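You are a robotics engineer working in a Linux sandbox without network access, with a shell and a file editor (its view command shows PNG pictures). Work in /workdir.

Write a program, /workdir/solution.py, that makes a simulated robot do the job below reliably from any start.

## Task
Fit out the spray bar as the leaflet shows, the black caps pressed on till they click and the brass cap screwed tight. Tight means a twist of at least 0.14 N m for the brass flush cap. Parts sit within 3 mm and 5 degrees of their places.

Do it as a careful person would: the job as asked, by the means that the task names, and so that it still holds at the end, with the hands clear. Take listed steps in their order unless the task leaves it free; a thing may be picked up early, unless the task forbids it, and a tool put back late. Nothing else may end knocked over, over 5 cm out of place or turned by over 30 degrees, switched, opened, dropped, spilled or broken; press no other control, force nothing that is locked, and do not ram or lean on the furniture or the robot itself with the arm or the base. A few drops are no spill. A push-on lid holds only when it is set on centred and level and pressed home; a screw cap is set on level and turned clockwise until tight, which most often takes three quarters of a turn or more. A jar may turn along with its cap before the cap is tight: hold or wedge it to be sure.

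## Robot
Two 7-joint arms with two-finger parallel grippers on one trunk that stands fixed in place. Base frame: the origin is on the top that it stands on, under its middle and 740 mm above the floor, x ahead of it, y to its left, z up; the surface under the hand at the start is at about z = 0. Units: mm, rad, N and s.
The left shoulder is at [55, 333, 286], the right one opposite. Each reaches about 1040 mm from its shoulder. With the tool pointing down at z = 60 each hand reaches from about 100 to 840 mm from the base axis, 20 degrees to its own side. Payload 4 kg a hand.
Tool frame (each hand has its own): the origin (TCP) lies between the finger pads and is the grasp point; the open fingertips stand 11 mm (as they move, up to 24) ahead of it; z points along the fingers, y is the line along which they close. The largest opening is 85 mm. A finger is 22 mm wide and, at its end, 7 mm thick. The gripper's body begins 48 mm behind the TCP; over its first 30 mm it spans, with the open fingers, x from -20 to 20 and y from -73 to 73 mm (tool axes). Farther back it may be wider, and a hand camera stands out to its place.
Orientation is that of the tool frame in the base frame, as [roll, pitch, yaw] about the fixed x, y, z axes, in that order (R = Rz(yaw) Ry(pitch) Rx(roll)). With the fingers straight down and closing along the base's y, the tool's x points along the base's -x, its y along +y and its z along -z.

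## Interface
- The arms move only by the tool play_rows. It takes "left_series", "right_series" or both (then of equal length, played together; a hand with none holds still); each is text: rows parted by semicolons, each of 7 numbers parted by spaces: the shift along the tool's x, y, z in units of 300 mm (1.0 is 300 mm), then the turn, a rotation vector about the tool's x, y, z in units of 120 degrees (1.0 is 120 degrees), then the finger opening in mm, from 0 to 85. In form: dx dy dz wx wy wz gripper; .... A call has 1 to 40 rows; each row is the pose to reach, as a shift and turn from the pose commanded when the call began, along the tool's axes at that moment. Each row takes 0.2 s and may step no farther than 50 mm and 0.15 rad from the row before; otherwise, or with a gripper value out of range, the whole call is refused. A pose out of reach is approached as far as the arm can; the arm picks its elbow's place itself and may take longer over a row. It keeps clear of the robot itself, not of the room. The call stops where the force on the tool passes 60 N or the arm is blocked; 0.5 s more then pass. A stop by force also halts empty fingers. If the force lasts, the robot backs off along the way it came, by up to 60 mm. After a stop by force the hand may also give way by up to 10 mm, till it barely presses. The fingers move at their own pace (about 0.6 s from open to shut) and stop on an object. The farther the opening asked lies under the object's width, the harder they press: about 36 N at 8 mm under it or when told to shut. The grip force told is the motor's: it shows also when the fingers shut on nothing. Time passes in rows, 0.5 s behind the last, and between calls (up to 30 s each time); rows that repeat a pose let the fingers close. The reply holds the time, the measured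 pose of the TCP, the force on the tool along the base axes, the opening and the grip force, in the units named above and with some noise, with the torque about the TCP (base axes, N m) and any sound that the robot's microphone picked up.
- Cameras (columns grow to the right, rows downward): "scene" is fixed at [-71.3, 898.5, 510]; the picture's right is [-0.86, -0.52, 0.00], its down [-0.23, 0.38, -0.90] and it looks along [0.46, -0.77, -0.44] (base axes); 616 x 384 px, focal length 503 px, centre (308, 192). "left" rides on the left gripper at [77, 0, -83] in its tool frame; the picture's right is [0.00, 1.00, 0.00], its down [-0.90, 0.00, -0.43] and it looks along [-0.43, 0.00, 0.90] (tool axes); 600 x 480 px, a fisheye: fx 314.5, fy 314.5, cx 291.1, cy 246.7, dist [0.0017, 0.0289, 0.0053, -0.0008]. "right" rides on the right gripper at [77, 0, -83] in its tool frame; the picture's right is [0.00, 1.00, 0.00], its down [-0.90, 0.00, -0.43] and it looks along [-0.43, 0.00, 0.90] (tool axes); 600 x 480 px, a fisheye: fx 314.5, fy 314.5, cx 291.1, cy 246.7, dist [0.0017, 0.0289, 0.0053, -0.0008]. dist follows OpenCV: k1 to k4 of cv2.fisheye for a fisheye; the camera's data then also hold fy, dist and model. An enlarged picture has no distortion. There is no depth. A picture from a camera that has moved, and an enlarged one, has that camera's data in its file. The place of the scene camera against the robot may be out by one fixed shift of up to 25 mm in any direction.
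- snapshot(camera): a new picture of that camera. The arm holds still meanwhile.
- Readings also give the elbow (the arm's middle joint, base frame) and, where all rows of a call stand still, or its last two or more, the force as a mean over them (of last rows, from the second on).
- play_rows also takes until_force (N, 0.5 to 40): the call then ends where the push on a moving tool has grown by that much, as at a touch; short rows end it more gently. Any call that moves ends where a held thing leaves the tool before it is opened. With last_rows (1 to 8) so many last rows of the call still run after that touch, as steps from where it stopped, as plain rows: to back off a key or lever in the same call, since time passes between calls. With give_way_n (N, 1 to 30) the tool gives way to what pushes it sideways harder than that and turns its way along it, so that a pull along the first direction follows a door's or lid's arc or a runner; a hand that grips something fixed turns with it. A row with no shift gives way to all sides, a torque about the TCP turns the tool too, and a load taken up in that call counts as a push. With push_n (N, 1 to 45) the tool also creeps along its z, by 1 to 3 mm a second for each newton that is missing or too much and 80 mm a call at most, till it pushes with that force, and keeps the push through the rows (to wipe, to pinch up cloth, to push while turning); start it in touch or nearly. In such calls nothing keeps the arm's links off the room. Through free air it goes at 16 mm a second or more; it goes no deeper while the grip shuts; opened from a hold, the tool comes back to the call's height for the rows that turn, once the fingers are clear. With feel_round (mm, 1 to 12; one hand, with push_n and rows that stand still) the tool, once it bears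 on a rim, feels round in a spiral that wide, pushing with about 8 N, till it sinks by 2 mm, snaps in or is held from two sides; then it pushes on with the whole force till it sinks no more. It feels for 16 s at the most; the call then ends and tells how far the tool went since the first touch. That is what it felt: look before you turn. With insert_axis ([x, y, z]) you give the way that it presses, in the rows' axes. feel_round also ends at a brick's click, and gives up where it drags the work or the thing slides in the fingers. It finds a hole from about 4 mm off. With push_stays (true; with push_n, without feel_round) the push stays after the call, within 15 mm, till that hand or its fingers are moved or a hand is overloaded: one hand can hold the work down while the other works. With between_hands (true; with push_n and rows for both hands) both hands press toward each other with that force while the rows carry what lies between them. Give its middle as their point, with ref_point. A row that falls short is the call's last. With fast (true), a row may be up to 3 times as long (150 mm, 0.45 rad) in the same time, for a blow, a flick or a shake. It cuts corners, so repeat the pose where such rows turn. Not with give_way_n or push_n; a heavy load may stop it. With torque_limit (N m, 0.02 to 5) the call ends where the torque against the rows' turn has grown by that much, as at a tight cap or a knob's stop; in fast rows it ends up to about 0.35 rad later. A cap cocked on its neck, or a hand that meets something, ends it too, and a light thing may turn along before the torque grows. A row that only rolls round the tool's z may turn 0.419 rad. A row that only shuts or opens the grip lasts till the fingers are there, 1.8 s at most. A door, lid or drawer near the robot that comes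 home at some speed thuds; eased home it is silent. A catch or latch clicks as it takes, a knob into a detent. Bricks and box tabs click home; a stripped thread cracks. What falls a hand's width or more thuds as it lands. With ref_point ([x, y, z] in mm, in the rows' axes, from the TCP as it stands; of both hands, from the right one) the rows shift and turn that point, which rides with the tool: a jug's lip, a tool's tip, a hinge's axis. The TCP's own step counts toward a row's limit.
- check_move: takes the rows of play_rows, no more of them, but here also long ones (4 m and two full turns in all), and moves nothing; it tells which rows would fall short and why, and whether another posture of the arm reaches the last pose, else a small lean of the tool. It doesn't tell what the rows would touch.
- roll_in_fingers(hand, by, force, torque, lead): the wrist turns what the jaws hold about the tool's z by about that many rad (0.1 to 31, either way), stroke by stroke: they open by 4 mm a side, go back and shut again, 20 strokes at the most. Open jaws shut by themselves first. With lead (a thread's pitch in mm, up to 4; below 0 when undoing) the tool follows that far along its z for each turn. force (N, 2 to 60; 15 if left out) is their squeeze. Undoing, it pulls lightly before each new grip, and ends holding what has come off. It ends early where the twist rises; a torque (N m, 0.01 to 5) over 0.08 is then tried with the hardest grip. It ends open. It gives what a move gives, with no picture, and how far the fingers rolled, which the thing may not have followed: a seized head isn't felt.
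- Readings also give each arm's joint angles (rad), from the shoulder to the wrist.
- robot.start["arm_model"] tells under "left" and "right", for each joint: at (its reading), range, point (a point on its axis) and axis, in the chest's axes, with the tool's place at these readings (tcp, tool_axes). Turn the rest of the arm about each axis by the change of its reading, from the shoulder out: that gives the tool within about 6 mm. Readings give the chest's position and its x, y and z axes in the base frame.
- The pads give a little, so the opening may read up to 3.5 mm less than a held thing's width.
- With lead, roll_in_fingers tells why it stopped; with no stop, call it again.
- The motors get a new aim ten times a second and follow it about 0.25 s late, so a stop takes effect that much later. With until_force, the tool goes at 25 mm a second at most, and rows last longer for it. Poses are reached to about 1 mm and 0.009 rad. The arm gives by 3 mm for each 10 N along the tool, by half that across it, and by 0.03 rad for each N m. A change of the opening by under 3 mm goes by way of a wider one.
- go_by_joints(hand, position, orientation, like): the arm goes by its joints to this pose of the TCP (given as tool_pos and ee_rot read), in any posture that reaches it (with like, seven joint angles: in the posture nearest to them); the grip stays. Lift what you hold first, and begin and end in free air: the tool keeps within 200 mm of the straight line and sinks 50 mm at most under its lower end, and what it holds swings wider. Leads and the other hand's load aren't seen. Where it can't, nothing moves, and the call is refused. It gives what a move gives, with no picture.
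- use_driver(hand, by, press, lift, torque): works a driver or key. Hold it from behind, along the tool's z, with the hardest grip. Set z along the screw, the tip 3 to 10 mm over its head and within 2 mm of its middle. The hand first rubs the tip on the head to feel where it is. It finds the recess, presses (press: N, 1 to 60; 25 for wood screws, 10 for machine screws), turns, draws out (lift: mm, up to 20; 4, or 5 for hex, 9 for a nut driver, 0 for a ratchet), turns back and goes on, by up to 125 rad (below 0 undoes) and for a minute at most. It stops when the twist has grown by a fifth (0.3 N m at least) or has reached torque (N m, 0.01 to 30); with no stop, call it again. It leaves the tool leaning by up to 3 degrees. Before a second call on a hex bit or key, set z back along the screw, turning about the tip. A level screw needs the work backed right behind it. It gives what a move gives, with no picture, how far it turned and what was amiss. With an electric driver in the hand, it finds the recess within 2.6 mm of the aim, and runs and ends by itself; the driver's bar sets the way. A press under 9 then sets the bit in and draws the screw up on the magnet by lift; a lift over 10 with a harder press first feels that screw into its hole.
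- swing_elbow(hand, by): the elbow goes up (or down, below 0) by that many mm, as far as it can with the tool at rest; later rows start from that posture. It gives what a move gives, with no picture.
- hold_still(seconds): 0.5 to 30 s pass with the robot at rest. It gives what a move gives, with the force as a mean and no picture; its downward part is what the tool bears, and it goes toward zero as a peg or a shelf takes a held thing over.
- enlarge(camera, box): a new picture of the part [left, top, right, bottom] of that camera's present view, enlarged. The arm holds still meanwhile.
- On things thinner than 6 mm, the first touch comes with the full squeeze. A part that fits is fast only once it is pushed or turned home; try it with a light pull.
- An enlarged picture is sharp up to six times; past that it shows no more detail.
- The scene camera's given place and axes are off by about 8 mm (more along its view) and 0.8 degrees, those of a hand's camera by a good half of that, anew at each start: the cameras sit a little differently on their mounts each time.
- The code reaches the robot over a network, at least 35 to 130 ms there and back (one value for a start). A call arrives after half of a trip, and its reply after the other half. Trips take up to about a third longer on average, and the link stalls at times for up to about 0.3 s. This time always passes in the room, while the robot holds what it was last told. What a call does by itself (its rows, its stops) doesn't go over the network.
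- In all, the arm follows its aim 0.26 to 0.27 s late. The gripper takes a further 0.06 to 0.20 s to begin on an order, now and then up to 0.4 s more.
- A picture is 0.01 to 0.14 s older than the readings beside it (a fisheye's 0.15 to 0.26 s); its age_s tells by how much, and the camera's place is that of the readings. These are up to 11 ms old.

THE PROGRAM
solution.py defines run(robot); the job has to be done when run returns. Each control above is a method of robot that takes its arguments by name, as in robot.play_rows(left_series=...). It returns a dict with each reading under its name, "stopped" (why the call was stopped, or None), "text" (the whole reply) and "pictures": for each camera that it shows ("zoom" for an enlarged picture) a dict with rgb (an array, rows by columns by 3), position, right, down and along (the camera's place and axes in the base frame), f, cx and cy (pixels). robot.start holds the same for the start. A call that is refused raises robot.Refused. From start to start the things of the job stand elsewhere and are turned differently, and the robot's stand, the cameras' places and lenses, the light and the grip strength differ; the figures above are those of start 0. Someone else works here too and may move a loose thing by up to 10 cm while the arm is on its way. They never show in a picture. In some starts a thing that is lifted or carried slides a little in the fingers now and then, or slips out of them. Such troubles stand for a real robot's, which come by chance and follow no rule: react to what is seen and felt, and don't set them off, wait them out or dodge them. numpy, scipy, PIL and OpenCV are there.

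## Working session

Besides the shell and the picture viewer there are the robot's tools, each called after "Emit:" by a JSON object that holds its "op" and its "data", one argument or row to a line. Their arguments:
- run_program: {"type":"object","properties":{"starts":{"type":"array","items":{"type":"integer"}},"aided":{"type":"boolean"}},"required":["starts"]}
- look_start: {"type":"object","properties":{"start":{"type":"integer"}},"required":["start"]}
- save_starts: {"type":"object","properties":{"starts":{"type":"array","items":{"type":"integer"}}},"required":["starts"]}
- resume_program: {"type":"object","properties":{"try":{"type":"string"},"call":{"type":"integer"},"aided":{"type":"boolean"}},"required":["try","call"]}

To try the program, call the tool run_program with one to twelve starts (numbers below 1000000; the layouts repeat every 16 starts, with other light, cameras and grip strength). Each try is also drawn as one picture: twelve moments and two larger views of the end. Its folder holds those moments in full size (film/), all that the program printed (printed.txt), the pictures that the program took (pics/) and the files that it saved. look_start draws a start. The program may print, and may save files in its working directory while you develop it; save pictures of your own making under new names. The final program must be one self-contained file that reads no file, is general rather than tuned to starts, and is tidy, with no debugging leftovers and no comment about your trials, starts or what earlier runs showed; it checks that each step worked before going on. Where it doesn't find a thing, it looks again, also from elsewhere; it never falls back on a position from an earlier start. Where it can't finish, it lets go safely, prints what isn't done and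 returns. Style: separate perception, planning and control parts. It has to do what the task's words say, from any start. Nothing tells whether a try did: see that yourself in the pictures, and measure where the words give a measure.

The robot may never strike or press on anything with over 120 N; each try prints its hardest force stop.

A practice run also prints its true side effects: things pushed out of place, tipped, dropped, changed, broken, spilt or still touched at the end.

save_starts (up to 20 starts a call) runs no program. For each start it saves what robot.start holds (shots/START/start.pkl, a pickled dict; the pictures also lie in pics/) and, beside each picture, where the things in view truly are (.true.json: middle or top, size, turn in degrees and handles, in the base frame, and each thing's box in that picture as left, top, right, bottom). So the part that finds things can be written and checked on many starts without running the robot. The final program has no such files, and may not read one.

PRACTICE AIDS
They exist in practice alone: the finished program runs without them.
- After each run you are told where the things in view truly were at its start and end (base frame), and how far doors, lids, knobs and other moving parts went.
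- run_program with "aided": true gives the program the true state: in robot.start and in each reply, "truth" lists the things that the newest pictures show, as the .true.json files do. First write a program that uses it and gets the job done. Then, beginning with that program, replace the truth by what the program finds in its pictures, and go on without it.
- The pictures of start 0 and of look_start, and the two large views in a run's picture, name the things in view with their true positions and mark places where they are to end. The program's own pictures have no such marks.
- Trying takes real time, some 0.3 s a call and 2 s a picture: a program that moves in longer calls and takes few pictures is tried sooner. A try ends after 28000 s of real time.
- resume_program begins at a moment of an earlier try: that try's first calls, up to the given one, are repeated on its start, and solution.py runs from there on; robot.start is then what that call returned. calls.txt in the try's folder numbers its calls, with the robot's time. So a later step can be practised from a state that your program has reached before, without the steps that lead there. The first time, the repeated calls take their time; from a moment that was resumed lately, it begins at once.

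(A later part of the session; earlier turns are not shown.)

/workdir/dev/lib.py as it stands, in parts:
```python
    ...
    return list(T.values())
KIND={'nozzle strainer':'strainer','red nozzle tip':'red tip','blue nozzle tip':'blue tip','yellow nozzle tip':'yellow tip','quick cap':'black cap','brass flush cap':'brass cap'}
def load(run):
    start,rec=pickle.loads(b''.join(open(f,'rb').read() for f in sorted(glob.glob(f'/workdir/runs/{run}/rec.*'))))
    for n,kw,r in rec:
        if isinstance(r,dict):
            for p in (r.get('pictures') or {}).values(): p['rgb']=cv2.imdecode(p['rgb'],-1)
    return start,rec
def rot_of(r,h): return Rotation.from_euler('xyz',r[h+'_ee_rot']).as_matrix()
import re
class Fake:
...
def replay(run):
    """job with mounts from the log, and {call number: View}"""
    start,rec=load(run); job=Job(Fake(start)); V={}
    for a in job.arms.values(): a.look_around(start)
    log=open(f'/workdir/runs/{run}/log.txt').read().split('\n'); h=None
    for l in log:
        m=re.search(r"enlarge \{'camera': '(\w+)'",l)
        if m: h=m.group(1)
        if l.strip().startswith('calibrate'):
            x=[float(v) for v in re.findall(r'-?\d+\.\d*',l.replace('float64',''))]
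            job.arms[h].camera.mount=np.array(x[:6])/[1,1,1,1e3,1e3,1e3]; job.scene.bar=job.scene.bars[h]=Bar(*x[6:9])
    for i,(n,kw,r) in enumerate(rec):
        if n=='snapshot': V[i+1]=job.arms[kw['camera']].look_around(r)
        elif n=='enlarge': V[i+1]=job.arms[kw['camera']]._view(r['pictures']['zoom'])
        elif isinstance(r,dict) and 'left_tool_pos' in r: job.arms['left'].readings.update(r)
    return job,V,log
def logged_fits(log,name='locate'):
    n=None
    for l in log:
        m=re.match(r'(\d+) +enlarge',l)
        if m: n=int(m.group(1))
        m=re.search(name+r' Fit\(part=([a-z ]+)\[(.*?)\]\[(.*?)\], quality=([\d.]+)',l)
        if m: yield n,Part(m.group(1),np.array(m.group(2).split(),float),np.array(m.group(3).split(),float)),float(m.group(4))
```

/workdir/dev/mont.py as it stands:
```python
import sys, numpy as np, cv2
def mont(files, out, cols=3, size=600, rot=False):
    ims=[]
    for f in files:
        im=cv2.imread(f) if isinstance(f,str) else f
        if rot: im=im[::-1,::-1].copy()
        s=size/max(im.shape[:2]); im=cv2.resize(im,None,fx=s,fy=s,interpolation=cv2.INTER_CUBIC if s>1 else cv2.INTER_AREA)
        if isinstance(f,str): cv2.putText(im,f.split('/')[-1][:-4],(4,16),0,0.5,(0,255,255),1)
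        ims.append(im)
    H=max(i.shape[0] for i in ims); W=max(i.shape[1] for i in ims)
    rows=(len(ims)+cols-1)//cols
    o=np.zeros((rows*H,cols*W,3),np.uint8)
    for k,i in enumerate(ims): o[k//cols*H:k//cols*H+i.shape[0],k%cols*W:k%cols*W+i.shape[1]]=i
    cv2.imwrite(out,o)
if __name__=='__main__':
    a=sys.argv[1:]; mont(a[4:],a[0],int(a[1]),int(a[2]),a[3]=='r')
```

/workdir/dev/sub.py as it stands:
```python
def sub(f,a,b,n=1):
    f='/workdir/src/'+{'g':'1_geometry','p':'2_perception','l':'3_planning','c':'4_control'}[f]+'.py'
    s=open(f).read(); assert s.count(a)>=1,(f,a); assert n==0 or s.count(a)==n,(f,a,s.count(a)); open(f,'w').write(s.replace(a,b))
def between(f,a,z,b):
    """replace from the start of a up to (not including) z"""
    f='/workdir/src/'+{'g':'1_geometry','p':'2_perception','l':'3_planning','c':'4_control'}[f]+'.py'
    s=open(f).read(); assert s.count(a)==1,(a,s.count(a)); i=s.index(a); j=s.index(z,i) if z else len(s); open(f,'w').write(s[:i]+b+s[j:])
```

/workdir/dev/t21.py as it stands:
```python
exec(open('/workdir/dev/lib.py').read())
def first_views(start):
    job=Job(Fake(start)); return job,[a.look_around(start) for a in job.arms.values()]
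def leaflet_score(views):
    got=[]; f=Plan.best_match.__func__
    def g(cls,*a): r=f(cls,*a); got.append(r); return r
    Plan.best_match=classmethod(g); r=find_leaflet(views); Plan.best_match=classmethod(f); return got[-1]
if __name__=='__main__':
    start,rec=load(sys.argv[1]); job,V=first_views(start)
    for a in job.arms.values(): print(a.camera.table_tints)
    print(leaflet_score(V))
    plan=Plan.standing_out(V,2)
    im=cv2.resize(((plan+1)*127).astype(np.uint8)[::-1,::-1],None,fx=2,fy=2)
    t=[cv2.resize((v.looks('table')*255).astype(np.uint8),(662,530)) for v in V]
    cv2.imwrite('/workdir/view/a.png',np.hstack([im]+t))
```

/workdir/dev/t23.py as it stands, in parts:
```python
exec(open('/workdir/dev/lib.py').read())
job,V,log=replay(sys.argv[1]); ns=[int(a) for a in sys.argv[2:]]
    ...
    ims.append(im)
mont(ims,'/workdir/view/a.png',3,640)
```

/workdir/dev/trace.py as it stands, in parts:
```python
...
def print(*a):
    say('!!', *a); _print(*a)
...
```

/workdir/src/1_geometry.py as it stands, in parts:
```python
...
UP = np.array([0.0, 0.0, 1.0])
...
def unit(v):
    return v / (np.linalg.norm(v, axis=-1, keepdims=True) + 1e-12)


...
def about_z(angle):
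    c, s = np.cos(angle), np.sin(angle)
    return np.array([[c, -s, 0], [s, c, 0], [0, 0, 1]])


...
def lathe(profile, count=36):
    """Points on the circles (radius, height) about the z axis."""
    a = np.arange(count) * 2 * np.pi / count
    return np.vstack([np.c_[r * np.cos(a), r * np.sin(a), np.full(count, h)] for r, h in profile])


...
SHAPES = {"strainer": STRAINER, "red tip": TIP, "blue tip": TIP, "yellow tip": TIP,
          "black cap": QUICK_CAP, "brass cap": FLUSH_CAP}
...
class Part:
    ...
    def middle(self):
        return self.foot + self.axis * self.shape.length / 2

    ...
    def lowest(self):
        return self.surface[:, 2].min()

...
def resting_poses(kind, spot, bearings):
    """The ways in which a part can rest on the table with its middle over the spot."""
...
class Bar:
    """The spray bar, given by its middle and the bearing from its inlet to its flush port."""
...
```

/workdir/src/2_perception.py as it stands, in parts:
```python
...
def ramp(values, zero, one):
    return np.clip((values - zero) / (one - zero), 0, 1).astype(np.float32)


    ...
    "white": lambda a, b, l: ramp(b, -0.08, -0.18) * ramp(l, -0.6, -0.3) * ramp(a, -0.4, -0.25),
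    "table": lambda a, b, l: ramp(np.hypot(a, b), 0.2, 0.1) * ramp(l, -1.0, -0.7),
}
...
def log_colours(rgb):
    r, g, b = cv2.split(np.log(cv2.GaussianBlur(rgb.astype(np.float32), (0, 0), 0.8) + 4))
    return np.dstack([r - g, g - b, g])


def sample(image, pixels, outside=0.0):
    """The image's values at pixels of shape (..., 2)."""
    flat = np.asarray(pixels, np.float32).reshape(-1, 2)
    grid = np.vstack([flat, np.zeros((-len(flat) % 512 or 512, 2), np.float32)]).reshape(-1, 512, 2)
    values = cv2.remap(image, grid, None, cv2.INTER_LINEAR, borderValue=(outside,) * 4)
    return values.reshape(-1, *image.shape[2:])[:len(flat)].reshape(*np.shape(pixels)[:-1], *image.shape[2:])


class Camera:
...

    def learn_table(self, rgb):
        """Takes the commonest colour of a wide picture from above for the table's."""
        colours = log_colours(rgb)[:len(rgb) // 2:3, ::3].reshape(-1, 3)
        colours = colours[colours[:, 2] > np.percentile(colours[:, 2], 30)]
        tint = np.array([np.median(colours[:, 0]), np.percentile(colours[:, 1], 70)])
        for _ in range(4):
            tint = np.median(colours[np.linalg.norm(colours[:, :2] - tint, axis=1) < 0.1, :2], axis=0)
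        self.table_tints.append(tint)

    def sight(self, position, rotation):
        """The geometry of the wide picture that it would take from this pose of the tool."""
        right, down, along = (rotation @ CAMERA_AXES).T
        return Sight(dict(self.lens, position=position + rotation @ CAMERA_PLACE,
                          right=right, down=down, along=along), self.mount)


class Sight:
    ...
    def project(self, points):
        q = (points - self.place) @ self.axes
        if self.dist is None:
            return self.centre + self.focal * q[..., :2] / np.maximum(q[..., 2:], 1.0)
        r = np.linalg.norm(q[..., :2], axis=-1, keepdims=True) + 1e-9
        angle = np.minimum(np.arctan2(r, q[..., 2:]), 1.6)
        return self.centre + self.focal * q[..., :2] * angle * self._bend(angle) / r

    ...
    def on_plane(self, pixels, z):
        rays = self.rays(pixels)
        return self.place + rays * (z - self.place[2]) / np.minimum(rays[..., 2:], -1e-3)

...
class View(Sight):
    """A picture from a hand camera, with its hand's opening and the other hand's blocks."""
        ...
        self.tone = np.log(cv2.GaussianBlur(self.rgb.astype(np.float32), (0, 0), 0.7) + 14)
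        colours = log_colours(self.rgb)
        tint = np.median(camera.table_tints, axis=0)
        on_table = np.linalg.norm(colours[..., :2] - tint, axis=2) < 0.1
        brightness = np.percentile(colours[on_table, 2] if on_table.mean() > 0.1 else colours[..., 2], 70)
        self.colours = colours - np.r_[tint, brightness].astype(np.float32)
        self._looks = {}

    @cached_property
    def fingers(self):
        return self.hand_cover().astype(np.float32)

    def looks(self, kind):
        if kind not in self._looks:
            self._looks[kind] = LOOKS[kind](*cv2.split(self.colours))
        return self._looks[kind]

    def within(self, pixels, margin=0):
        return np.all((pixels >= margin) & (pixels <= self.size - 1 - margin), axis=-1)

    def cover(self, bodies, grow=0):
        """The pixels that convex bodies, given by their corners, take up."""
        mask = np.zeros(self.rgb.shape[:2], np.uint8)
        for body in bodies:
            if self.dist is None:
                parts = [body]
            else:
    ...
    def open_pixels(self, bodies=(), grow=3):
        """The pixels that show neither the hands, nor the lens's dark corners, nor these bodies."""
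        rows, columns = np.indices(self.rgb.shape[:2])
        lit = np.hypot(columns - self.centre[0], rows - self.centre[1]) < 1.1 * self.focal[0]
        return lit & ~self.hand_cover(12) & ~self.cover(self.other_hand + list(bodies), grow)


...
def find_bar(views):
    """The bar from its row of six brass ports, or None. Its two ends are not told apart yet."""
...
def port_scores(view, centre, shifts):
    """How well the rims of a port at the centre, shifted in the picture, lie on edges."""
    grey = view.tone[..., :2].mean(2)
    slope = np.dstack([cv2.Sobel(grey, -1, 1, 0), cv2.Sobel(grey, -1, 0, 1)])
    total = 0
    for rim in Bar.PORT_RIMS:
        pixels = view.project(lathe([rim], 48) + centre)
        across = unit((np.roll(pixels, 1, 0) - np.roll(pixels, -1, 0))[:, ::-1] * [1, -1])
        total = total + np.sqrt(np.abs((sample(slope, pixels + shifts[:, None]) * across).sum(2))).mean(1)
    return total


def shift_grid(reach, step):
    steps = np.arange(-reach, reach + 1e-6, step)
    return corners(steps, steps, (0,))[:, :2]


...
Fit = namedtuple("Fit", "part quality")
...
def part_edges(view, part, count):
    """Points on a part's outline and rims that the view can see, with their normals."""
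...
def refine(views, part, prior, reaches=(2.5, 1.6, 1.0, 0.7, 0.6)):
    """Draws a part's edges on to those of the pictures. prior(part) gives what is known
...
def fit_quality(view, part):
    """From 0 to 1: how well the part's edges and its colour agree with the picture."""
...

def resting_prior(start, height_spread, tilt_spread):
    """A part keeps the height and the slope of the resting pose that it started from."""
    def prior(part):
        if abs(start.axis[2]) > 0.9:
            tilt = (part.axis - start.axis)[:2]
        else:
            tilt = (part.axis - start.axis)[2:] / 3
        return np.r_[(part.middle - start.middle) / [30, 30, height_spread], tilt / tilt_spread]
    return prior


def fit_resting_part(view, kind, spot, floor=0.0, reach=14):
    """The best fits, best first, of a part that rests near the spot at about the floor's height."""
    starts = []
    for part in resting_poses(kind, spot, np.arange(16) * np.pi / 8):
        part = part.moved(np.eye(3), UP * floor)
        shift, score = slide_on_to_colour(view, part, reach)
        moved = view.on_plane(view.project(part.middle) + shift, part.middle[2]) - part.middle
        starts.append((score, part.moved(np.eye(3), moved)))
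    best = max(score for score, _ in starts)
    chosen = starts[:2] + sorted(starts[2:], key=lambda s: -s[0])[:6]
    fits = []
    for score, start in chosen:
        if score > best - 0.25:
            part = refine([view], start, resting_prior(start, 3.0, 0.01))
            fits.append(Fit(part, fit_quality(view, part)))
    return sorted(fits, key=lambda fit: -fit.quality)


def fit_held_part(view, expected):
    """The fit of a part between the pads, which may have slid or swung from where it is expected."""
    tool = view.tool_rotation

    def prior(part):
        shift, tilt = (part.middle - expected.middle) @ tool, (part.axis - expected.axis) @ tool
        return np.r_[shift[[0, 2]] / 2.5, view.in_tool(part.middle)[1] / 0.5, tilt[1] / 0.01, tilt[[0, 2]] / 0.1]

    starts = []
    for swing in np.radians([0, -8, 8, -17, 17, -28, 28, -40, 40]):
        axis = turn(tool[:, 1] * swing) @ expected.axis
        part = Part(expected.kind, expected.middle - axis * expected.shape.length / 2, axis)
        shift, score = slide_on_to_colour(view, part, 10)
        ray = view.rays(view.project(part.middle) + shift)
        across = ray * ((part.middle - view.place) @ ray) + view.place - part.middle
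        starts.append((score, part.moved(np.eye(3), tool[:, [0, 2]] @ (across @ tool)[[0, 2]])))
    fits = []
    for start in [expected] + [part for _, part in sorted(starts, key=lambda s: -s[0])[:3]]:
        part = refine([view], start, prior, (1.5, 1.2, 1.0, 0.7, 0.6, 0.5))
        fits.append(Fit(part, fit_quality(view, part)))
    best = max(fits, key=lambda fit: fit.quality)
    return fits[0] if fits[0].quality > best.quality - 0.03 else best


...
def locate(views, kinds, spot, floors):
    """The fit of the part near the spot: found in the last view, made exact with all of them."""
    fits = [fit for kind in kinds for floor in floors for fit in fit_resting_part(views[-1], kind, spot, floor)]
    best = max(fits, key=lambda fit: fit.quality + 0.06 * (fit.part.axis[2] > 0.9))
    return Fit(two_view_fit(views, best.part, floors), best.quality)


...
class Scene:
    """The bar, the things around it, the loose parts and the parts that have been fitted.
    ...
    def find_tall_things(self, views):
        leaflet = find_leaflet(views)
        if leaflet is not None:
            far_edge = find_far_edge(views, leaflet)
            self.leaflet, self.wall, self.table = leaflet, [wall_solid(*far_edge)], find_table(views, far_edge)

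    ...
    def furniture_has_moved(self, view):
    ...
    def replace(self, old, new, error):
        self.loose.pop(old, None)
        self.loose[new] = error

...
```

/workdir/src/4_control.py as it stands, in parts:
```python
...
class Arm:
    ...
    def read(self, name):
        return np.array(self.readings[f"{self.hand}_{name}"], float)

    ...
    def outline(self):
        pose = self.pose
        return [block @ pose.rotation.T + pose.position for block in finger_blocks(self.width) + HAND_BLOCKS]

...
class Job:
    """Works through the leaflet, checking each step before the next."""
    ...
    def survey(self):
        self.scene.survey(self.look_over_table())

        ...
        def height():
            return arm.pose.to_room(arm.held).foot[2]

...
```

```bash
cd /workdir/dev; cat > t24.py <<'E'
exec(open('/workdir/dev/t21.py').read().split("if __name__")[0])
import os
rows=[]
for i in sorted(int(d) for d in os.listdir('/workdir/shots')):
    start=pickle.load(open(f'/workdir/shots/{i}/start.pkl','rb')); job,V=first_views(start)
    pose,score=leaflet_score(V)
    x,y,a=pose; out=[]
    for v in V:
        pts=np.array([[s,d,d*2.1] for s in np.linspace(-200,200,60) for d in np.linspace(5,60,12)])@about_z(a).T+[x,y,0]
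        px=v.project(pts); ok=sample(v.open_pixels().astype(np.float32),px)>.99
        c=sample(v.colours,px[ok]) if ok.sum()>80 else None
        t=v.colours[(np.hypot(v.colours[...,0],v.colours[...,1])<.12)&(v.colours[...,2]>-.7)&v.open_pixels()]
        w=None if c is None else np.median(c[c[:,2]>np.percentile(c[:,2],40)],0)
        out.append((w,np.percentile(np.hypot(t[:,0],t[:,1]),[50,90,98])))
    print(i,i%16,'%.2f'%score,pose.round(2),*['| %s %s'%o for o in out])
E
python3 t24.py > /tmp/o; sort -k3,3n /tmp/o | head -32
```

```text
92 12 0.45 [466.   -66.    -0.77] | [-0.07 -0.16  0.21] [0.01 0.02 0.09] | [-0.07 -0.16  0.12] [0.02 0.03 0.04]
44 12 0.48 [ 715.   -162.     -2.01] | [-0.    0.   -0.12] [0.01 0.07 0.09] | None [0.02 0.03 0.05]
76 12 0.50 [460.5  -58.5   -0.76] | [-0.07 -0.15  0.17] [0.02 0.03 0.08] | [-0.07 -0.16  0.09] [0.01 0.03 0.04]
140 12 0.54 [475.5  -77.    -0.76] | [-0.07 -0.16  0.26] [0.01 0.02 0.09] | [-0.07 -0.17  0.1 ] [0.01 0.02 0.05]
108 12 0.56 [451.5  -56.5   -0.77] | [-0.07 -0.15  0.21] [0.02 0.04 0.07] | [-0.07 -0.15  0.12] [0.01 0.03 0.04]
172 12 0.61 [456.   -56.5   -0.71] | [-0.07 -0.16  0.23] [0.02 0.03 0.08] | [-0.07 -0.16  0.15] [0.01 0.03 0.04]
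188 12 0.62 [450.5  -52.5   -0.77] | [-0.07 -0.17  0.24] [0.01 0.02 0.07] | [-0.07 -0.17  0.11] [0.01 0.02 0.04]
48 0 0.64 [533.    95.    -1.55] | [-0.07 -0.16  0.17] [0.01 0.02 0.05] | [-0.07 -0.16  0.24] [0.01 0.03 0.04]
60 12 0.64 [455.5  -51.    -0.75] | [-0.07 -0.17  0.19] [0.01 0.02 0.07] | [-0.07 -0.18  0.07] [0.01 0.02 0.04]
12 12 0.65 [465.   -52.5   -0.71] | [-0.07 -0.16  0.23] [0.01 0.02 0.07] | [-0.07 -0.17  0.1 ] [0.01 0.02 0.03]
37 5 0.65 [520.5   31.5   -1.68] | [-0.07 -0.16  0.23] [0.01 0.02 0.06] | [-0.07 -0.16  0.3 ] [0.01 0.03 0.06]
57 9 0.67 [533.    28.    -1.59] | [-0.07 -0.16  0.25] [0.01 0.03 0.05] | [-0.07 -0.16  0.25] [0.01 0.03 0.05]
124 12 0.69 [458.5  -58.    -0.72] | [-0.07 -0.17  0.25] [0.01 0.02 0.07] | [-0.07 -0.17  0.15] [0.01 0.02 0.03]
21 5 0.69 [522.    28.    -1.67] | [-0.07 -0.17  0.3 ] [0.01 0.02 0.06] | [-0.07 -0.17  0.28] [0.01 0.02 0.05]
58 10 0.69 [432.    50.5   -1.57] | None [0.01 0.02 0.04] | [-0.07 -0.17  0.28] [0.01 0.02 0.07]
59 11 0.70 [446.   153.    -1.59] | [-0.07 -0.17  0.25] [0.01 0.02 0.08] | [-0.07 -0.17  0.24] [0.01 0.02 0.06]
28 12 0.71 [456.   -62.    -0.74] | [-0.07 -0.17  0.27] [0.01 0.02 0.08] | [-0.07 -0.17  0.09] [0.01 0.02 0.03]
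29 13 0.71 [ 522.   -107.5    -1.61] | [-0.06 -0.17  0.28] [0.01 0.02 0.06] | [-0.07 -0.17  0.29] [0.01 0.02 0.06]
41 9 0.71 [536.    27.5   -1.59] | [-0.07 -0.17  0.3 ] [0.01 0.02 0.05] | [-0.07 -0.17  0.25] [0.01 0.02 0.06]
9 9 0.71 [530.    26.5   -1.57] | [-0.07 -0.17  0.15] [0.01 0.02 0.03] | [-0.07 -0.17  0.21] [0.01 0.02 0.05]
2 2 0.72 [516.    15.    -1.61] | [-0.07 -0.18  0.28] [0.01 0.02 0.06] | [-0.07 -0.17  0.26] [0.01 0.02 0.06]
30 14 0.72 [422.    18.5   -1.57] | [-0.07 -0.18  0.26] [0.01 0.02 0.06] | [-0.07 -0.17  0.32] [0.01 0.03 0.04]
61 13 0.72 [ 520.   -107.5    -1.61] | [-0.07 -0.17  0.26] [0.01 0.02 0.06] | [-0.07 -0.17  0.27] [0.01 0.02 0.06]
39 7 0.73 [484.   124.5   -1.52] | [-0.07 -0.17  0.17] [0.01 0.02 0.05] | [-0.07 -0.17  0.25] [0.01 0.02 0.06]
56 8 0.73 [501.5   98.    -1.54] | [-0.07 -0.17  0.25] [0.01 0.02 0.07] | [-0.07 -0.17  0.18] [0.02 0.03 0.05]
66 2 0.73 [522.    28.    -1.62] | [-0.07 -0.18  0.25] [0.01 0.02 0.06] | [-0.07 -0.17  0.27] [0.01 0.02 0.05]
19 3 0.74 [531.5  185.    -1.57] | [-0.07 -0.17  0.2 ] [0.01 0.02 0.05] | [-0.07 -0.17  0.29] [0.01 0.02 0.05]
26 10 0.74 [431.    57.    -1.61] | [-0.07 -0.17  0.31] [0.01 0.02 0.04] | [-0.07 -0.18  0.31] [0.01 0.02 0.06]
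3 3 0.74 [539.5  179.    -1.57] | [-0.07 -0.17  0.17] [0.01 0.02 0.05] | [-0.07 -0.17  0.24] [0.01 0.02 0.05]
45 13 0.74 [ 525.  -109.    -1.6] | [-0.07 -0.18  0.3 ] [0.01 0.02 0.05] | [-0.07 -0.18  0.32] [0.01 0.02 0.05]
5 5 0.74 [518.    27.5   -1.67] | [-0.06 -0.18  0.35] [0.01 0.02 0.05] | [-0.07 -0.17  0.27] [0.01 0.02 0.07]
10 10 0.75 [430.    47.    -1.57] | [-0.07 -0.17  0.22] [0.01 0.02 0.04] | [-0.07 -0.17  0.32] [0.01 0.02 0.07]
```

```bash
cd /workdir/dev; cat > t25.py <<'E'
exec(open('/workdir/dev/lib.py').read())
job,V,log=replay('019_start106')
ims=[]
for n in (460,464,468):
    v=V[n]; im=cv2.convertScaleAbs(v.rgb[:,:,::-1].copy(),alpha=1.3)
    for p in ((-164.9,77.3),(310.1,176.6),(343.6,231.5),(230,398),(487.9,530.5)):
        cv2.circle(im,tuple(v.project(np.r_[p,13]).round().astype(int)),12,(0,0,255),1)
    ims.append(im)
for i in (44,92,76): ims.append(cv2.imread(f'/workdir/shots/{i}/pics/000_left.png'))
mont(ims,'/workdir/view/a.png',3,600)
E
python3 t25.py
```

```text
(no output)
```

View /workdir/view/a.png

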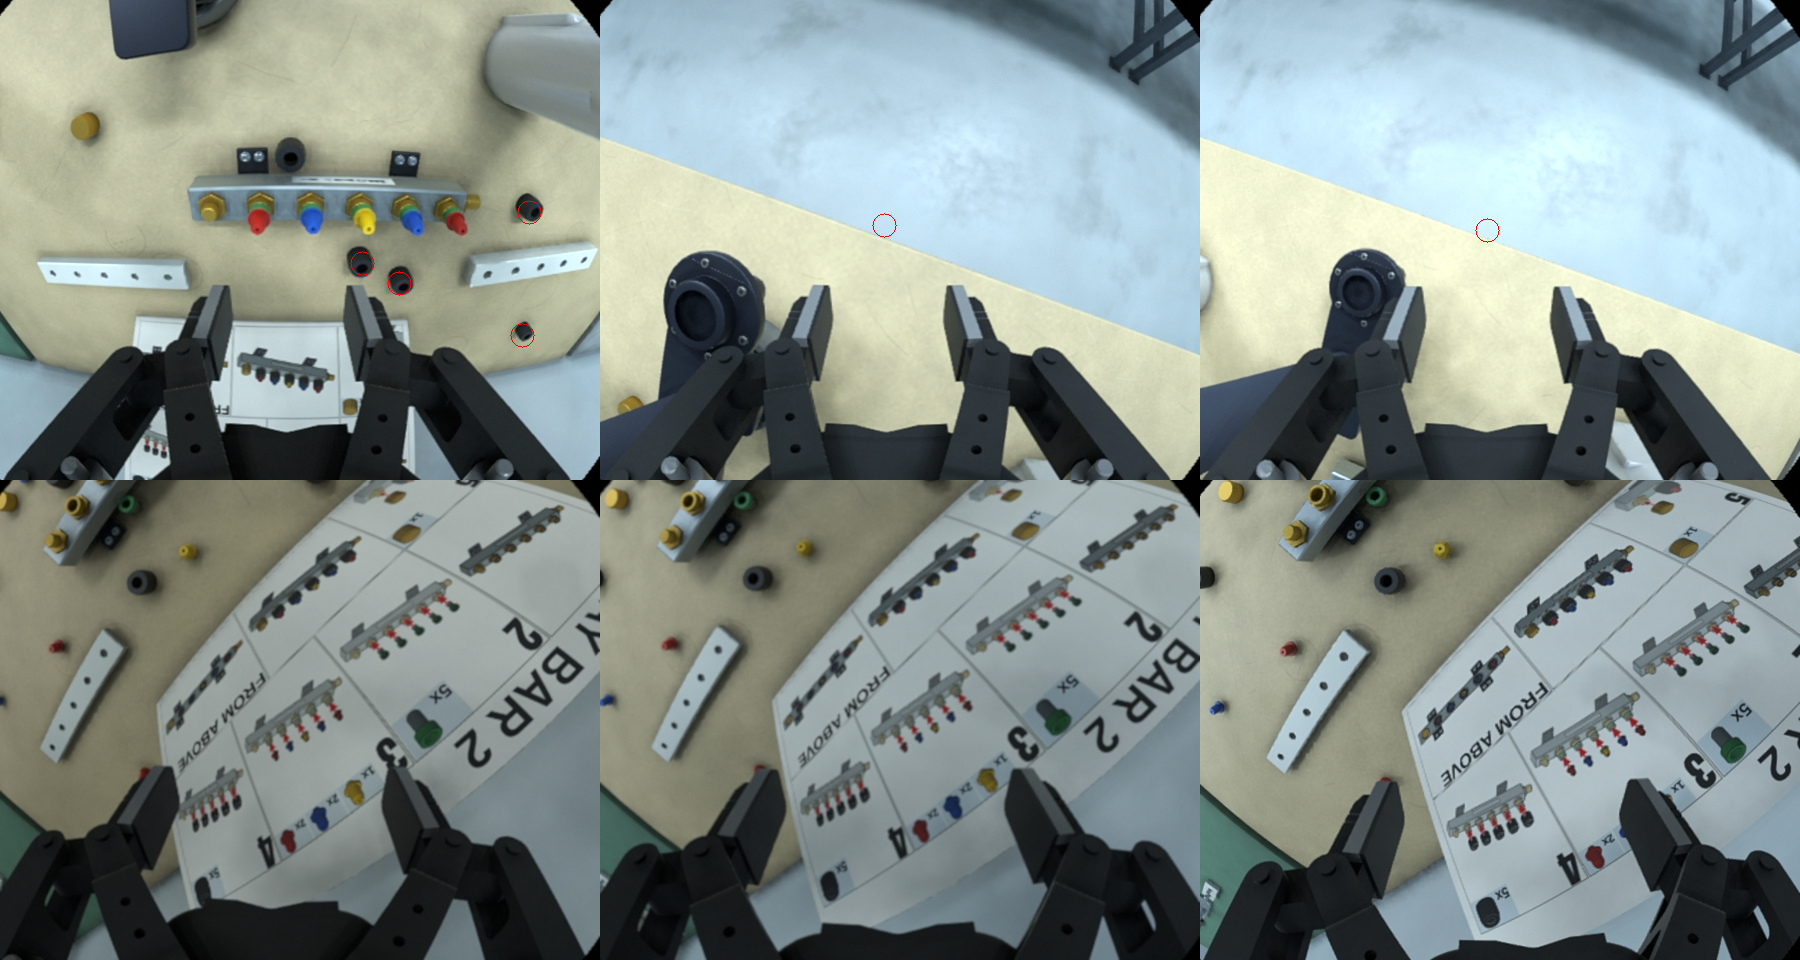

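```bash
cd /workdir/dev; cp -r ../src /tmp/src_019; cat > e5.py <<'E'
from sub import *
sub('p','''"table": lambda a, b, l: ramp(np.hypot(a, b), 0.2, 0.1) * ramp(l, -1.0, -0.7),''','''"table": lambda a, b, l: ramp(np.hypot(a, b), 0.14, 0.08) * ramp(l, -1.0, -0.7),''')
between('p','    def learn_table(self, rgb):','    def sight(self, position','''    def learn_table(self, rgb):
        """Takes the warmest of the common colours in a wide picture from above for the table's."""
        colours = log_colours(rgb)[:len(rgb) // 2:4, ::4].reshape(-1, 3)
        tints = colours[colours[:, 2] > np.percentile(colours[:, 2], 15), :2]
        trials = tints[::len(tints) // 150]
        shares = (np.linalg.norm(tints - trials[:, None], axis=2) < 0.04).mean(1)
        tint = trials[np.argmax(trials.sum(1) + 10 * np.minimum(shares, 0.12))]
        for _ in range(4):
            tint = np.median(tints[np.linalg.norm(tints - tint, axis=1) < 0.07], axis=0)
        self.table_tints.append(tint)

''')
E
python3 e5.py; python3 t24.py > /tmp/o; sort -k3,3n /tmp/o | cut -c1-150 | head -14; sort -k2,2n /tmp/o | awk '{print $2,$1,$3,$4,$5,$6,$7}' | cut -c1-50 | paste - - - ; cat t15.py
```

```text
140 12 0.69 [458.5  -62.5   -0.77] | [-0.07 -0.17  0.26] [0.01 0.02 0.09] | [-0.07 -0.17  0.11] [0.01 0.02 0.05]
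44 12 0.70 [458.5  -69.5   -0.77] | [-0.07 -0.17  0.27] [0.01 0.03 0.09] | [-0.07 -0.17  0.13] [0.01 0.03 0.04]
92 12 0.70 [467.5  -68.5   -0.77] | [-0.07 -0.16  0.2 ] [0.01 0.02 0.09] | [-0.07 -0.17  0.12] [0.01 0.02 0.04]
60 12 0.76 [464.   -61.    -0.76] | [-0.07 -0.17  0.19] [0.01 0.03 0.07] | [-0.07 -0.18  0.07] [0.01 0.02 0.04]
76 12 0.76 [460.5  -60.5   -0.76] | [-0.07 -0.16  0.17] [0.02 0.03 0.08] | [-0.07 -0.17  0.09] [0.01 0.02 0.04]
188 12 0.77 [445.5  -50.    -0.78] | [-0.07 -0.17  0.24] [0.01 0.03 0.07] | [-0.07 -0.17  0.11] [0.01 0.02 0.04]
12 12 0.80 [463.5  -54.5   -0.71] | [-0.07 -0.17  0.23] [0.01 0.03 0.07] | [-0.07 -0.17  0.11] [0.01 0.02 0.03]
108 12 0.82 [450.5  -58.    -0.76] | [-0.07 -0.17  0.21] [0.02 0.03 0.07] | [-0.07 -0.16  0.12] [0.01 0.03 0.04]
45 13 0.83 [ 523.5 -111.    -1.6] | [-0.07 -0.18  0.3 ] [0.01 0.02 0.05] | [-0.07 -0.18  0.32] [0.01 0.02 0.05]
53 5 0.83 [515.    29.5   -1.68] | [-0.07 -0.18  0.3 ] [0.01 0.02 0.06] | [-0.07 -0.19  0.22] [0.01 0.02 0.05]
21 5 0.84 [520.5   28.5   -1.67] | [-0.07 -0.17  0.3 ] [0.01 0.02 0.06] | [-0.07 -0.17  0.28] [0.01 0.02 0.05]
46 14 0.84 [413.    14.5   -1.56] | [-0.07 -0.18  0.3 ] [0.01 0.02 0.09] | [-0.07 -0.18  0.31] [0.01 0.02 0.05]
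172 12 0.85 [454.5  -58.    -0.71] | [-0.07 -0.16  0.23] [0.02 0.03 0.08] | [-0.07 -0.16  0.15] [0.01 0.03 0.04]
2 2 0.85 [514.5   13.5   -1.61] | [-0.07 -0.18  0.28] [0.01 0.02 0.07] | [-0.07 -0.17  0.27] [0.01 0.02 0.06]
0 0 0.92 [526.5 100. -1.57] |	0 16 0.93 [533. 95.5 -1.55] |	0 32 0.92 [528.5 93.5 -1.56] |
0 48 0.91 [532. 95. -1.56] |	0 64 0.91 [537. 93.5 -1.57] |	1 1 0.94 [485.5 156.5 -1.59] |
1 17 0.92 [486. 163. -1.57] |	1 33 0.94 [478.5 160.5 -1.59] |	1 49 0.91 [478.5 166. -1.59] |
1 65 0.94 [479.5 160.5 -1.6] |	2 18 0.92 [513.5 24.5 -1.61] |	2 2 0.85 [514.5 13.5 -1.61] |
2 34 0.90 [513. 20.5 -1.62] |	2 50 0.93 [515.5 24.5 -1.62] |	2 66 0.85 [520. 28. -1.62] |
3 19 0.88 [530. 182.5 -1.57] |	3 3 0.95 [538. 180. -1.57] |	3 35 0.91 [528. 182. -1.58] |
3 51 0.90 [534. 180.5 -1.57] |	3 67 0.93 [528. 184. -1.56] |	4 20 0.90 [483.5 26.5 -1.56] |
4 36 0.96 [478. 29.5 -1.57] |	4 4 0.95 [479.5 36. -1.56] |	4 52 0.92 [483.5 29.5 -1.56] |
5 21 0.84 [520.5 28.5 -1.67] |	5 37 0.86 [519. 35.5 -1.68] |	5 5 0.91 [517.5 27.5 -1.67] |
5 53 0.83 [515. 29.5 -1.68] |	6 22 0.88 [512. 120. -1.56] |	6 38 0.92 [516.5 120. -1.57] |
6 54 0.93 [524.5 127.5 -1.56] |	6 6 0.90 [516. 126. -1.56] |	7 23 0.92 [476. 126. -1.54] |
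7 39 0.93 [483. 125. -1.52] |	7 55 0.91 [476. 127. -1.53] |	7 7 0.93 [474. 124. -1.52] |
8 24 0.94 [498.5 96. -1.55] |	8 40 0.93 [497. 94. -1.54] |	8 56 0.91 [500. 96.5 -1.54] |
8 8 0.93 [493.5 104. -1.54] |	9 25 0.90 [530. 30. -1.57] |	9 41 0.90 [534.5 27. -1.59] |
9 57 0.88 [531.5 29.5 -1.58] |	9 9 0.86 [530. 26.5 -1.57] |	10 10 0.90 [429. 48. -1.57] |
10 26 0.90 [429.5 58. -1.61] |	10 42 0.91 [428. 56.5 -1.58] |	10 58 0.90 [430. 50. -1.57] |
11 11 0.86 [440. 148.5 -1.58] |	11 27 0.88 [447. 160.5 -1.59] |	11 43 0.90 [440.5 162.5 -1.58] |
11 59 0.90 [444.5 154. -1.58] |	12 108 0.82 [450.5 -58. -0.76] |	12 12 0.80 [463.5 -54.5 -0.71] |
12 124 0.89 [457. -59. -0.73] |	12 140 0.69 [458.5 -62.5 -0.77] |	12 156 0.93 [458. -55.5 -0.76] |
12 172 0.85 [454.5 -58. -0.71] |	12 188 0.77 [445.5 -50. -0.78] |	12 28 0.86 [454.5 -63.5 -0.74] |
12 44 0.70 [458.5 -69.5 -0.77] |	12 60 0.76 [464. -61. -0.76] |	12 76 0.76 [460.5 -60.5 -0.76] |
12 92 0.70 [467.5 -68.5 -0.77] |	13 13 0.93 [ 527. -112. -1.6]	13 29 0.90 [ 520.5 -106. -1.61]
13 45 0.83 [ 523.5 -111. -1.6]	13 61 0.85 [ 518.5 -106.5 -1.61]	14 14 0.88 [411.5 17. -1.58] |
14 30 0.87 [420. 18.5 -1.57] |	14 46 0.84 [413. 14.5 -1.56] |	14 62 0.90 [409. 18.5 -1.56] |
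15 15 0.89 [510. 156.5 -1.62] |	15 31 0.86 [508. 147. -1.62] |	15 47 0.87 [511.5 140. -1.62] |
15 63 0.93 [517.5 146.5 -1.63] |		
from lib import *
RUNS=['015_start%d'%i for i in (1,2,3,4,5,6,9,10,11,13,14,15)]+['008_start0','008_start16','014_start7','009_start8','012_start12']
def rounds(run):
    job,V,log=replay(run)
    ns=[int(l.split()[0]) for l in log if ' snapshot' in l]
    marks=[i for i,l in enumerate(log) if 'find_bar' in l]
    first=[int(l.split()[0]) for l in log[:marks[0]] if ' snapshot' in l]
    R=[[V[n] for n in first]]
    if run.startswith('015'): R.append([V[n] for n in ns if n not in first])
    return job,R
if __name__=='__main__':
  for run in RUNS:
    if len(sys.argv)>1 and run not in sys.argv[1:]: continue
    job,R=rounds(run); T=truth_of(int(run.split('start')[1])); T=[(KIND[t['name']],np.array(t['centre'])) for t in T if t['name'] in KIND]
    for views in R:
        sc=Scene(); sc.find_tall_things(views); sc.bar=b=find_bar(views)
        if b is None: print(run,'NO BAR'); continue
        plan=Plan.standing_out(views,4); toes=corners(np.r_[-90:-69:4, 70:91:4], np.r_[-36:-25:5, 26:37:5], (0,))
        f=[Plan.read(plan,b.place(toes+[s*46,0,0])).mean() for s in (-1,0,1)]
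        sc.survey(views)
        L=list(sc.loose); miss=[]
        for k,c in T:
            m=[p for p in L if p.kind==k and np.linalg.norm(p.middle[:2]-c[:2])<25]
            if m: L.remove(min(m,key=lambda p:np.linalg.norm(p.middle[:2]-c[:2])))
            else: miss.append((k,*c[:2].astype(int).tolist()))
        print(run,len(views),b.origin[:2].round(),round(np.degrees(b.bearing)),np.round(f,2),len(sc.racks),'MISS',miss,'EXTRA',[(p.kind,*p.foot[:2].astype(int).tolist()) for p in L],flush=True)
```

```bash
cd /workdir/dev; cat > t26.py <<'E'
from lib import *
import os
def state_truth(run):
    return None
runs=sorted(os.path.basename(r) for r in glob.glob('/workdir/runs/01[6789]_*') if not r.endswith('start108'))
if len(sys.argv)>1: runs=sys.argv[1:]
for run in runs:
    job,V,log=replay(run)
    mark=next(i for i,l in enumerate(log) if 'find_bar' in l)
    first=[int(l.split()[0]) for l in log[:mark] if ' snapshot' in l]
    views=[V[n] for n in first]
    sc=Scene(); sc.find_tall_things(views); b=find_bar(views); sc.bar=job.scene.bar
    sc.survey(views)
    kinds=[p.kind for p in sc.loose]
    cnt={k:kinds.count(k) for k in SHAPES}; want=dict(zip(SHAPES,(5,2,2,1,5,1)))
    later=[int(l.split()[0]) for l in log[mark:] if ' snapshot' in l]
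    alarms=[n for n in later if sc.furniture_has_moved(V[n])]
    print(run,'bar err %.1f'%np.linalg.norm(b.origin-sc.bar.origin),'racks',len(sc.racks),'table',sc.table.low[:2].round(),sc.table.high[:2].round(),{k:cnt[k]-want[k] for k in cnt if cnt[k]!=want[k]},'alarms',len(alarms),'/',len(later),alarms[:4],flush=True)
E
python3 t26.py
```

```text
016_start10 bar err 1.6 racks 2 table [-157. -514.] [643. 782.] {} alarms 0 / 19 []
016_start11 bar err 2.2 racks 2 table [-100. -618.] [696. 680.] {} alarms 0 / 22 []
016_start6 bar err 2.7 racks 2 table [ -46. -616.] [742. 680.] {} alarms 0 / 17 []
016_start7 bar err 3.3 racks 2 table [-102. -517.] [694. 777.] {} alarms 0 / 29 []
017_start0 bar err 3.5 racks 2 table [ -49. -518.] [743. 778.] {} alarms 0 / 17 []
017_start2 bar err 1.9 racks 2 table [ -51. -669.] [747. 631.] {} alarms 0 / 17 []
017_start3 bar err 2.4 racks 2 table [ -72. -479.] [ 753. 1582.] {} alarms 0 / 16 []
017_start4 bar err 1.9 racks 2 table [ -98. -615.] [694. 682.] {} alarms 0 / 17 []
017_start5 bar err 2.6 racks 2 table [ -56. -624.] [749. 678.] {} alarms 0 / 30 []
017_start8 bar err 2.4 racks 2 table [ -54. -568.] [742. 730.] {'yellow tip': -1, 'brass cap': 1} alarms 0 / 19 []
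018_start13 bar err 2.3 racks 2 table [ -50. -666.] [743. 623.] {} alarms 0 / 19 []
018_start14 bar err 1.9 racks 2 table [-151. -668.] [645. 632.] {} alarms 0 / 16 []
018_start15 bar err 2.7 racks 2 table [ -52. -470.] [ 744. 1536.] {} alarms 0 / 20 []
018_start17 bar err 3.9 racks 2 table [ -99. -568.] [697. 730.] {'yellow tip': -1, 'brass cap': 1} alarms 0 / 16 []
018_start28 bar err 2.0 racks 2 table [-410. -932.] [1067.  544.] {} alarms 0 / 22 []
018_start9 bar err 3.2 racks 2 table [ -54. -624.] [748. 678.] {} alarms 0 / 16 []
019_start102 bar err 3.6 racks 2 table [ -52. -621.] [750. 685.] {'yellow tip': -1, 'brass cap': 1} alarms 0 / 17 []
Still running in the background as job /tmp/bash_jobs.1000/7894d9f018db (pid 4354).
```

```bash
cd /workdir/dev; cat > e6.py <<'E'
from sub import *
sub('p','''    def looks(self, kind):
''','''    @cached_property
    def slope(self):
        grey = self.tone[..., :2].mean(2)
        return np.dstack([cv2.Sobel(grey, -1, 1, 0), cv2.Sobel(grey, -1, 0, 1)])

    def edge_scores(self, pixels, across, shifts):
        """How well points with these normals lie on edges, for each shift in the picture."""
        return np.sqrt(np.abs((sample(self.slope, pixels + shifts[:, None]) * across).sum(2))).mean(1)

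    def looks(self, kind):
''')
between('p','''    grey = view.tone[..., :2].mean(2)
    slope = np.dstack''','def shift_grid','''    total = 0
    for rim in Bar.PORT_RIMS:
        pixels = view.project(lathe([rim], 48) + centre)
        across = unit((np.roll(pixels, 1, 0) - np.roll(pixels, -1, 0))[:, ::-1] * [1, -1])
        total = total + view.edge_scores(pixels, across, shifts)
    return total


''')
sub('p','''def resting_prior(''','''def slide_on_to_edges(view, part, reach):
    """The pixel shift that lays the part's outline and rims best on edges, and how well they lie there."""
    edges, scale = part_edges(view, part, 40), view.scale(part.middle)
    if len(edges.pixels) < 10:
        return np.zeros(2), 0.0
    shifts = shift_grid(reach * scale, 0.6 * scale)
    scores = view.edge_scores(edges.pixels, edges.across, shifts)
    return shifts[scores.argmax()], scores.max()


def resting_prior(''')
between('p','def fit_resting_part(','def fit_held_part(','''def fit_resting_part(view, kind, spot, floor=0.0, reach=14):
    """The best fit of a part that rests near the spot at about the floor's height."""
    poses = [part.moved(np.eye(3), UP * floor) for part in resting_poses(kind, spot, np.arange(16) * np.pi / 8)]
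    fits = []
    for slide, lying_starts in ((slide_on_to_colour, 6), (slide_on_to_edges, 3)):
        starts = []
        for part in poses:
            shift, score = slide(view, part, reach)
            moved = view.on_plane(view.project(part.middle) + shift, part.middle[2]) - part.middle
            starts.append((score, part.moved(np.eye(3), moved)))
        best = max(score for score, _ in starts)
        for score, start in starts[:2] + sorted(starts[2:], key=lambda s: -s[0])[:lying_starts]:
            if score > best - 0.25:
                part = refine([view], start, resting_prior(start, 3.0, 0.01))
                fits.append(Fit(part, fit_quality(view, part)))
    return likeliest(fits)


def likeliest(fits):
    """The best of the fits; parts mostly stand upright."""
    return max(fits, key=lambda fit: fit.quality + 0.06 * (fit.part.axis[2] > 0.9))


''')
sub('p','''    fits = [fit for kind in kinds for floor in floors for fit in fit_resting_part(views[-1], kind, spot, floor)]
    best = max(fits, key=lambda fit: fit.quality + 0.06 * (fit.part.axis[2] > 0.9))
''','''    best = likeliest([fit_resting_part(views[-1], kind, spot, floor) for kind in kinds for floor in floors])
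''')
E
python3 e6.py; cat > t27.py <<'E'
from lib import *
import os
# cache the pictures of every locate call: (run, call, view, logged part, quality)
if __name__=='__main__':
  for run in sys.argv[1:]:
    job,V,log=replay(run); n_bad=0; t=time.time(); k=0
    spot=None
    fits=list(logged_fits(log))
    for n,p,q in fits:
        if q>0.8 and p.kind!='black cap' and k%5: k+=1; continue
        k+=1
        f=fit_resting_part(V[n],p.kind,p.middle+[3,-3,0],0.0 if p.lowest()<3 else p.lowest())
        d=np.linalg.norm(f.part.middle[:2]-p.middle[:2])
        if abs(f.quality-q)>0.08 or d>2 or f.part.axis@p.axis<.97: print(run,n,p.kind,p.middle.round(1),p.axis.round(2),'%.2f'%q,'->',f.part.middle.round(1),f.part.axis.round(2),'%.2f'%f.quality,flush=True)
    print(run,len(fits),'%.0fs'%(time.time()-t),flush=True)
E
python3 t27.py 019_start106; cat /tmp/bash_jobs.1000/7894d9f018db/stdout | tail -7
```

```text
019_start106 267 red tip [ 230.1 -172.2   12.7] [-0.  0.  1.] 0.00 -> [ 236.8 -193.    12.8] [-0.  0.  1.] 0.00
019_start106 456 black cap [187.4  85.5  15. ] [ 0.39  0.92 -0.  ] 0.29 -> [176.6  89.4  12.9] [0. 0. 1.] 0.92
019_start106 481 black cap [184.3  83.6  13. ] [0. 0. 1.] 0.31 -> [176.3  90.1  14.2] [ 0. -0.  1.] 0.87
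019_start106 598 black cap [189.1  88.7  15. ] [-0.03 -1.   -0.  ] 0.28 -> [176.6  89.2  12.9] [0. 0. 1.] 0.90
019_start106 607 black cap [182.9  88.7  15. ] [-0.04 -1.    0.  ] 0.39 -> [176.2  89.2  14.3] [0. 0. 1.] 0.81
019_start106 614 black cap [183.2  88.4  13. ] [-0. -0.  1.] 0.28 -> [176.1  89.   14.1] [0. 0. 1.] 0.82
019_start106 692 black cap [181.   87.5  15. ] [-0.19 -0.98 -0.  ] 0.30 -> [176.   89.9  13.2] [0. 0. 1.] 0.90
019_start106 700 black cap [180.7  86.9  15. ] [-0.28 -0.96  0.  ] 0.36 -> [176.3  89.2  13.7] [0. 0. 1.] 0.84
019_start106 707 black cap [183.   89.3  15. ] [0. 1. 0.] 0.34 -> [176.3  89.3  14.1] [ 0. -0.  1.] 0.82
019_start106 49 9s
018_start13 bar err 2.3 racks 2 table [ -50. -666.] [743. 623.] {} alarms 0 / 19 []
018_start14 bar err 1.9 racks 2 table [-151. -668.] [645. 632.] {} alarms 0 / 16 []
018_start15 bar err 2.7 racks 2 table [ -52. -470.] [ 744. 1536.] {} alarms 0 / 20 []
018_start17 bar err 3.9 racks 2 table [ -99. -568.] [697. 730.] {'yellow tip': -1, 'brass cap': 1} alarms 0 / 16 []
018_start28 bar err 2.0 racks 2 table [-410. -932.] [1067.  544.] {} alarms 0 / 22 []
018_start9 bar err 3.2 racks 2 table [ -54. -624.] [748. 678.] {} alarms 0 / 16 []
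019_start102 bar err 3.6 racks 2 table [ -52. -621.] [750. 685.] {'yellow tip': -1, 'brass cap': 1} alarms 0 / 17 []
```

```bash
cd /workdir/dev; python3 - <<'E'
s=open('lib.py').read()
a=s.index('def load(run)'); b=s.index('def rot_of')
s=s[:a]+'''def decoded(p): return dict(p,rgb=cv2.imdecode(p['rgb'],-1))
def load(run): return pickle.loads(b''.join(open(f,'rb').read() for f in sorted(glob.glob(f'/workdir/runs/{run}/rec.*'))))
class Lazy(dict):
    def __getitem__(s,n):
        p,*a=dict.__getitem__(s,n); return View(decoded(p),*a)
'''+s[b:]
s=s.replace("job=Job(Fake(start)); V={}","job=Job(Fake(start)); V=Lazy()")
a=s.index("        if n=='snapshot'"); b=s.index("        elif isinstance(r,dict) and 'left_tool_pos'")
s=s[:a]+'''        if n in('snapshot','enlarge'):
            arm=job.arms[kw['camera']]; p=r['pictures']['zoom' if n=='enlarge' else arm.hand]
            if n=='snapshot' and len(arm.camera.table_tints)<4: arm.camera.learn_table(decoded(p)['rgb'])
            V[i+1]=(p,arm.camera,arm.width,arm.other.outline())
'''+s[b:]
open('lib.py','w').write(s)
E
python3 t26.py 019_start103 019_start106 019_start110 019_start111 019_start97 019_start99; python3 t27.py $(cd ../runs; ls -d 01[6789]_* | grep -v 'start10[68]')
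```

```text
019_start103 bar err 1.4 racks 2 table [-101. -517.] [695. 781.] {} alarms 0 / 70 []
019_start106 bar err 3.6 racks 2 table [-151. -517.] [646. 782.] {} alarms 0 / 90 []
019_start110 bar err 1.6 racks 2 table [-151. -664.] [641. 628.] {} alarms 0 / 64 []
019_start111 bar err 3.7 racks 2 table [ -53. -470.] [ 743. 1535.] {} alarms 0 / 25 []
019_start97 bar err 3.0 racks 2 table [-106. -566.] [697. 726.] {'yellow tip': -1, 'brass cap': 1} alarms 0 / 16 []
019_start99 bar err 2.1 racks 2 table [ -49. -468.] [ 743. 1580.] {} alarms 0 / 43 []
016_start10 297 black cap [182.6  86.6  15. ] [-0.21 -0.98  0.  ] 0.38 -> [178.3  89.2  12.8] [0. 0. 1.] 0.80
016_start10 300 black cap [179.7  86.8  15. ] [-0.39 -0.92  0.  ] 0.50 -> [178.1  89.3  12. ] [ 0. -0.  1.] 0.92
016_start10 358 black cap [342.9 233.4  15. ] [ 0.33  0.94 -0.  ] 0.47 -> [342.  233.6  13.5] [-0.  0.  1.] 0.64
016_start10 37 10s
016_start11 281 blue tip [ 214.8 -447.5   12.7] [ 0. -0.  1.] 0.00 -> [ 195.  -450.9   12.8] [0. 0. 1.] 0.00
016_start11 349 black cap [366.3  -9.5  15. ] [ 0.43  0.9  -0.  ] 0.55 -> [365.3  -9.   13.6] [-0.  0.  1.] 0.78
016_start11 374 black cap [ 235.  -159.9   13. ] [-0. -0.  1.] 0.52 -> [ 234.8 -160.    13.5] [-0. -0.  1.] 0.72
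016_start11 418 black cap [318.9 283.3  15. ] [-0.42 -0.91 -0.  ] 0.51 -> [317.9 283.9  13.5] [-0.  0.  1.] 0.62
016_start11 43 9s
016_start6 304 black cap [276.5  10.5  13. ] [-0.  0.  1.] 0.53 -> [276.5  10.5  13.6] [-0.  0.  1.] 0.69
016_start6 348 black cap [431.3 137.5  13. ] [0. 0. 1.] 0.51 -> [430.2 137.8  12.8] [-0.  0.  1.] 0.66
016_start6 394 black cap [500.3 472.8  13. ] [-0.  0.  1.] 0.51 -> [499.1 473.3  13. ] [-0.  0.  1.] 0.69
016_start6 34 7s
016_start7 327 black cap [ 280.9 -102.6   15. ] [ 0.72 -0.7  -0.  ] 0.50 -> [ 280.4 -103.2   13.1] [-0. -0.  1.] 0.64
016_start7 330 black cap [265.6 -99.6  13. ] [0. 0. 1.] 0.00 -> [ 244.6 -103.4   13. ] [-0. -0.  1.] 0.00
016_start7 367 black cap [363.1 159.7  13. ] [-0.  0.  1.] 0.52 -> [362.  160.   13.8] [-0.  0.  1.] 0.67
016_start7 434 black cap [194.1 -78.5  15. ] [ 0.38 -0.93  0.  ] 0.46 -> [193.4 -78.8  13.1] [-0. -0.  1.] 0.61
016_start7 440 black cap [193.5 -79.5  13. ] [-0.  0.  1.] 0.94 -> [192.5 -77.4  12.2] [ 0. -0.  1.] 0.94
016_start7 461 black cap [396.  284.8  13. ] [-0. -0.  1.] 0.00 -> [406.3 295.1  11.5] [-0. -0.  1.] 0.01
016_start7 468 black cap [180.  -88.8  13. ] [-0.  0.  1.] 0.53 -> [180.  -88.7  13.4] [-0.  0.  1.] 0.64
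016_start7 40 9s
017_start0 32 7s
017_start2 32 7s
017_start3 32 7s
017_start4 32 7s
017_start5 32 6s
017_start8 36 7s
018_start13 63 strainer [219.3  34.8   8.9] [-0.88 -0.44  0.19] 0.12 -> [206.3  35.    8.6] [-0.29 -0.94  0.19] 0.33
018_start13 36 7s
018_start14 32 7s
018_start15 125 strainer [286.3 332.8   9. ] [-0.89  0.41  0.19] 0.50 -> [288.8 333.6  13.3] [-0. -0.  1.] 0.77
018_start15 35 7s
018_start17 32 7s
018_start28 326 black cap [349.3  10.3  13. ] [0. 0. 1.] 0.00 -> [370.4  22.8  13. ] [-0.  0.  1.] 0.00
018_start28 34 7s
018_start9 32 6s
019_start102 34 6s
019_start103 93 strainer [ 98.8 253.9  14.4] [ 0. -0.  1.] 0.00 -> [ 99.7 272.8  14.5] [0. 0. 1.] 0.00
019_start103 288 red tip [ 15.7 -51.3   8.6] [-0.95 -0.2  -0.26] 0.57 -> [ 15.8 -51.3   7.5] [-0.94 -0.2  -0.27] 0.71
019_start103 461 red tip [ 15.9 -51.    8.6] [-0.95 -0.2  -0.26] 0.48 -> [ 15.9 -51.1   7.9] [-0.94 -0.2  -0.27] 0.67
019_start103 45 13s
019_start110 32 6s
019_start111 167 strainer [287.8 335.    9. ] [-0.98 -0.    0.19] 0.48 -> [289.8 333.2  13.4] [-0.  0.  1.] 0.85
019_start111 267 red tip [381.8 -67.5  12.7] [ 0. -0.  1.] 0.00 -> [394.7 -54.1  12.7] [0. 0. 1.] 0.00
019_start111 42 9s
019_start97 32 5s
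019_start99 32 5s
```

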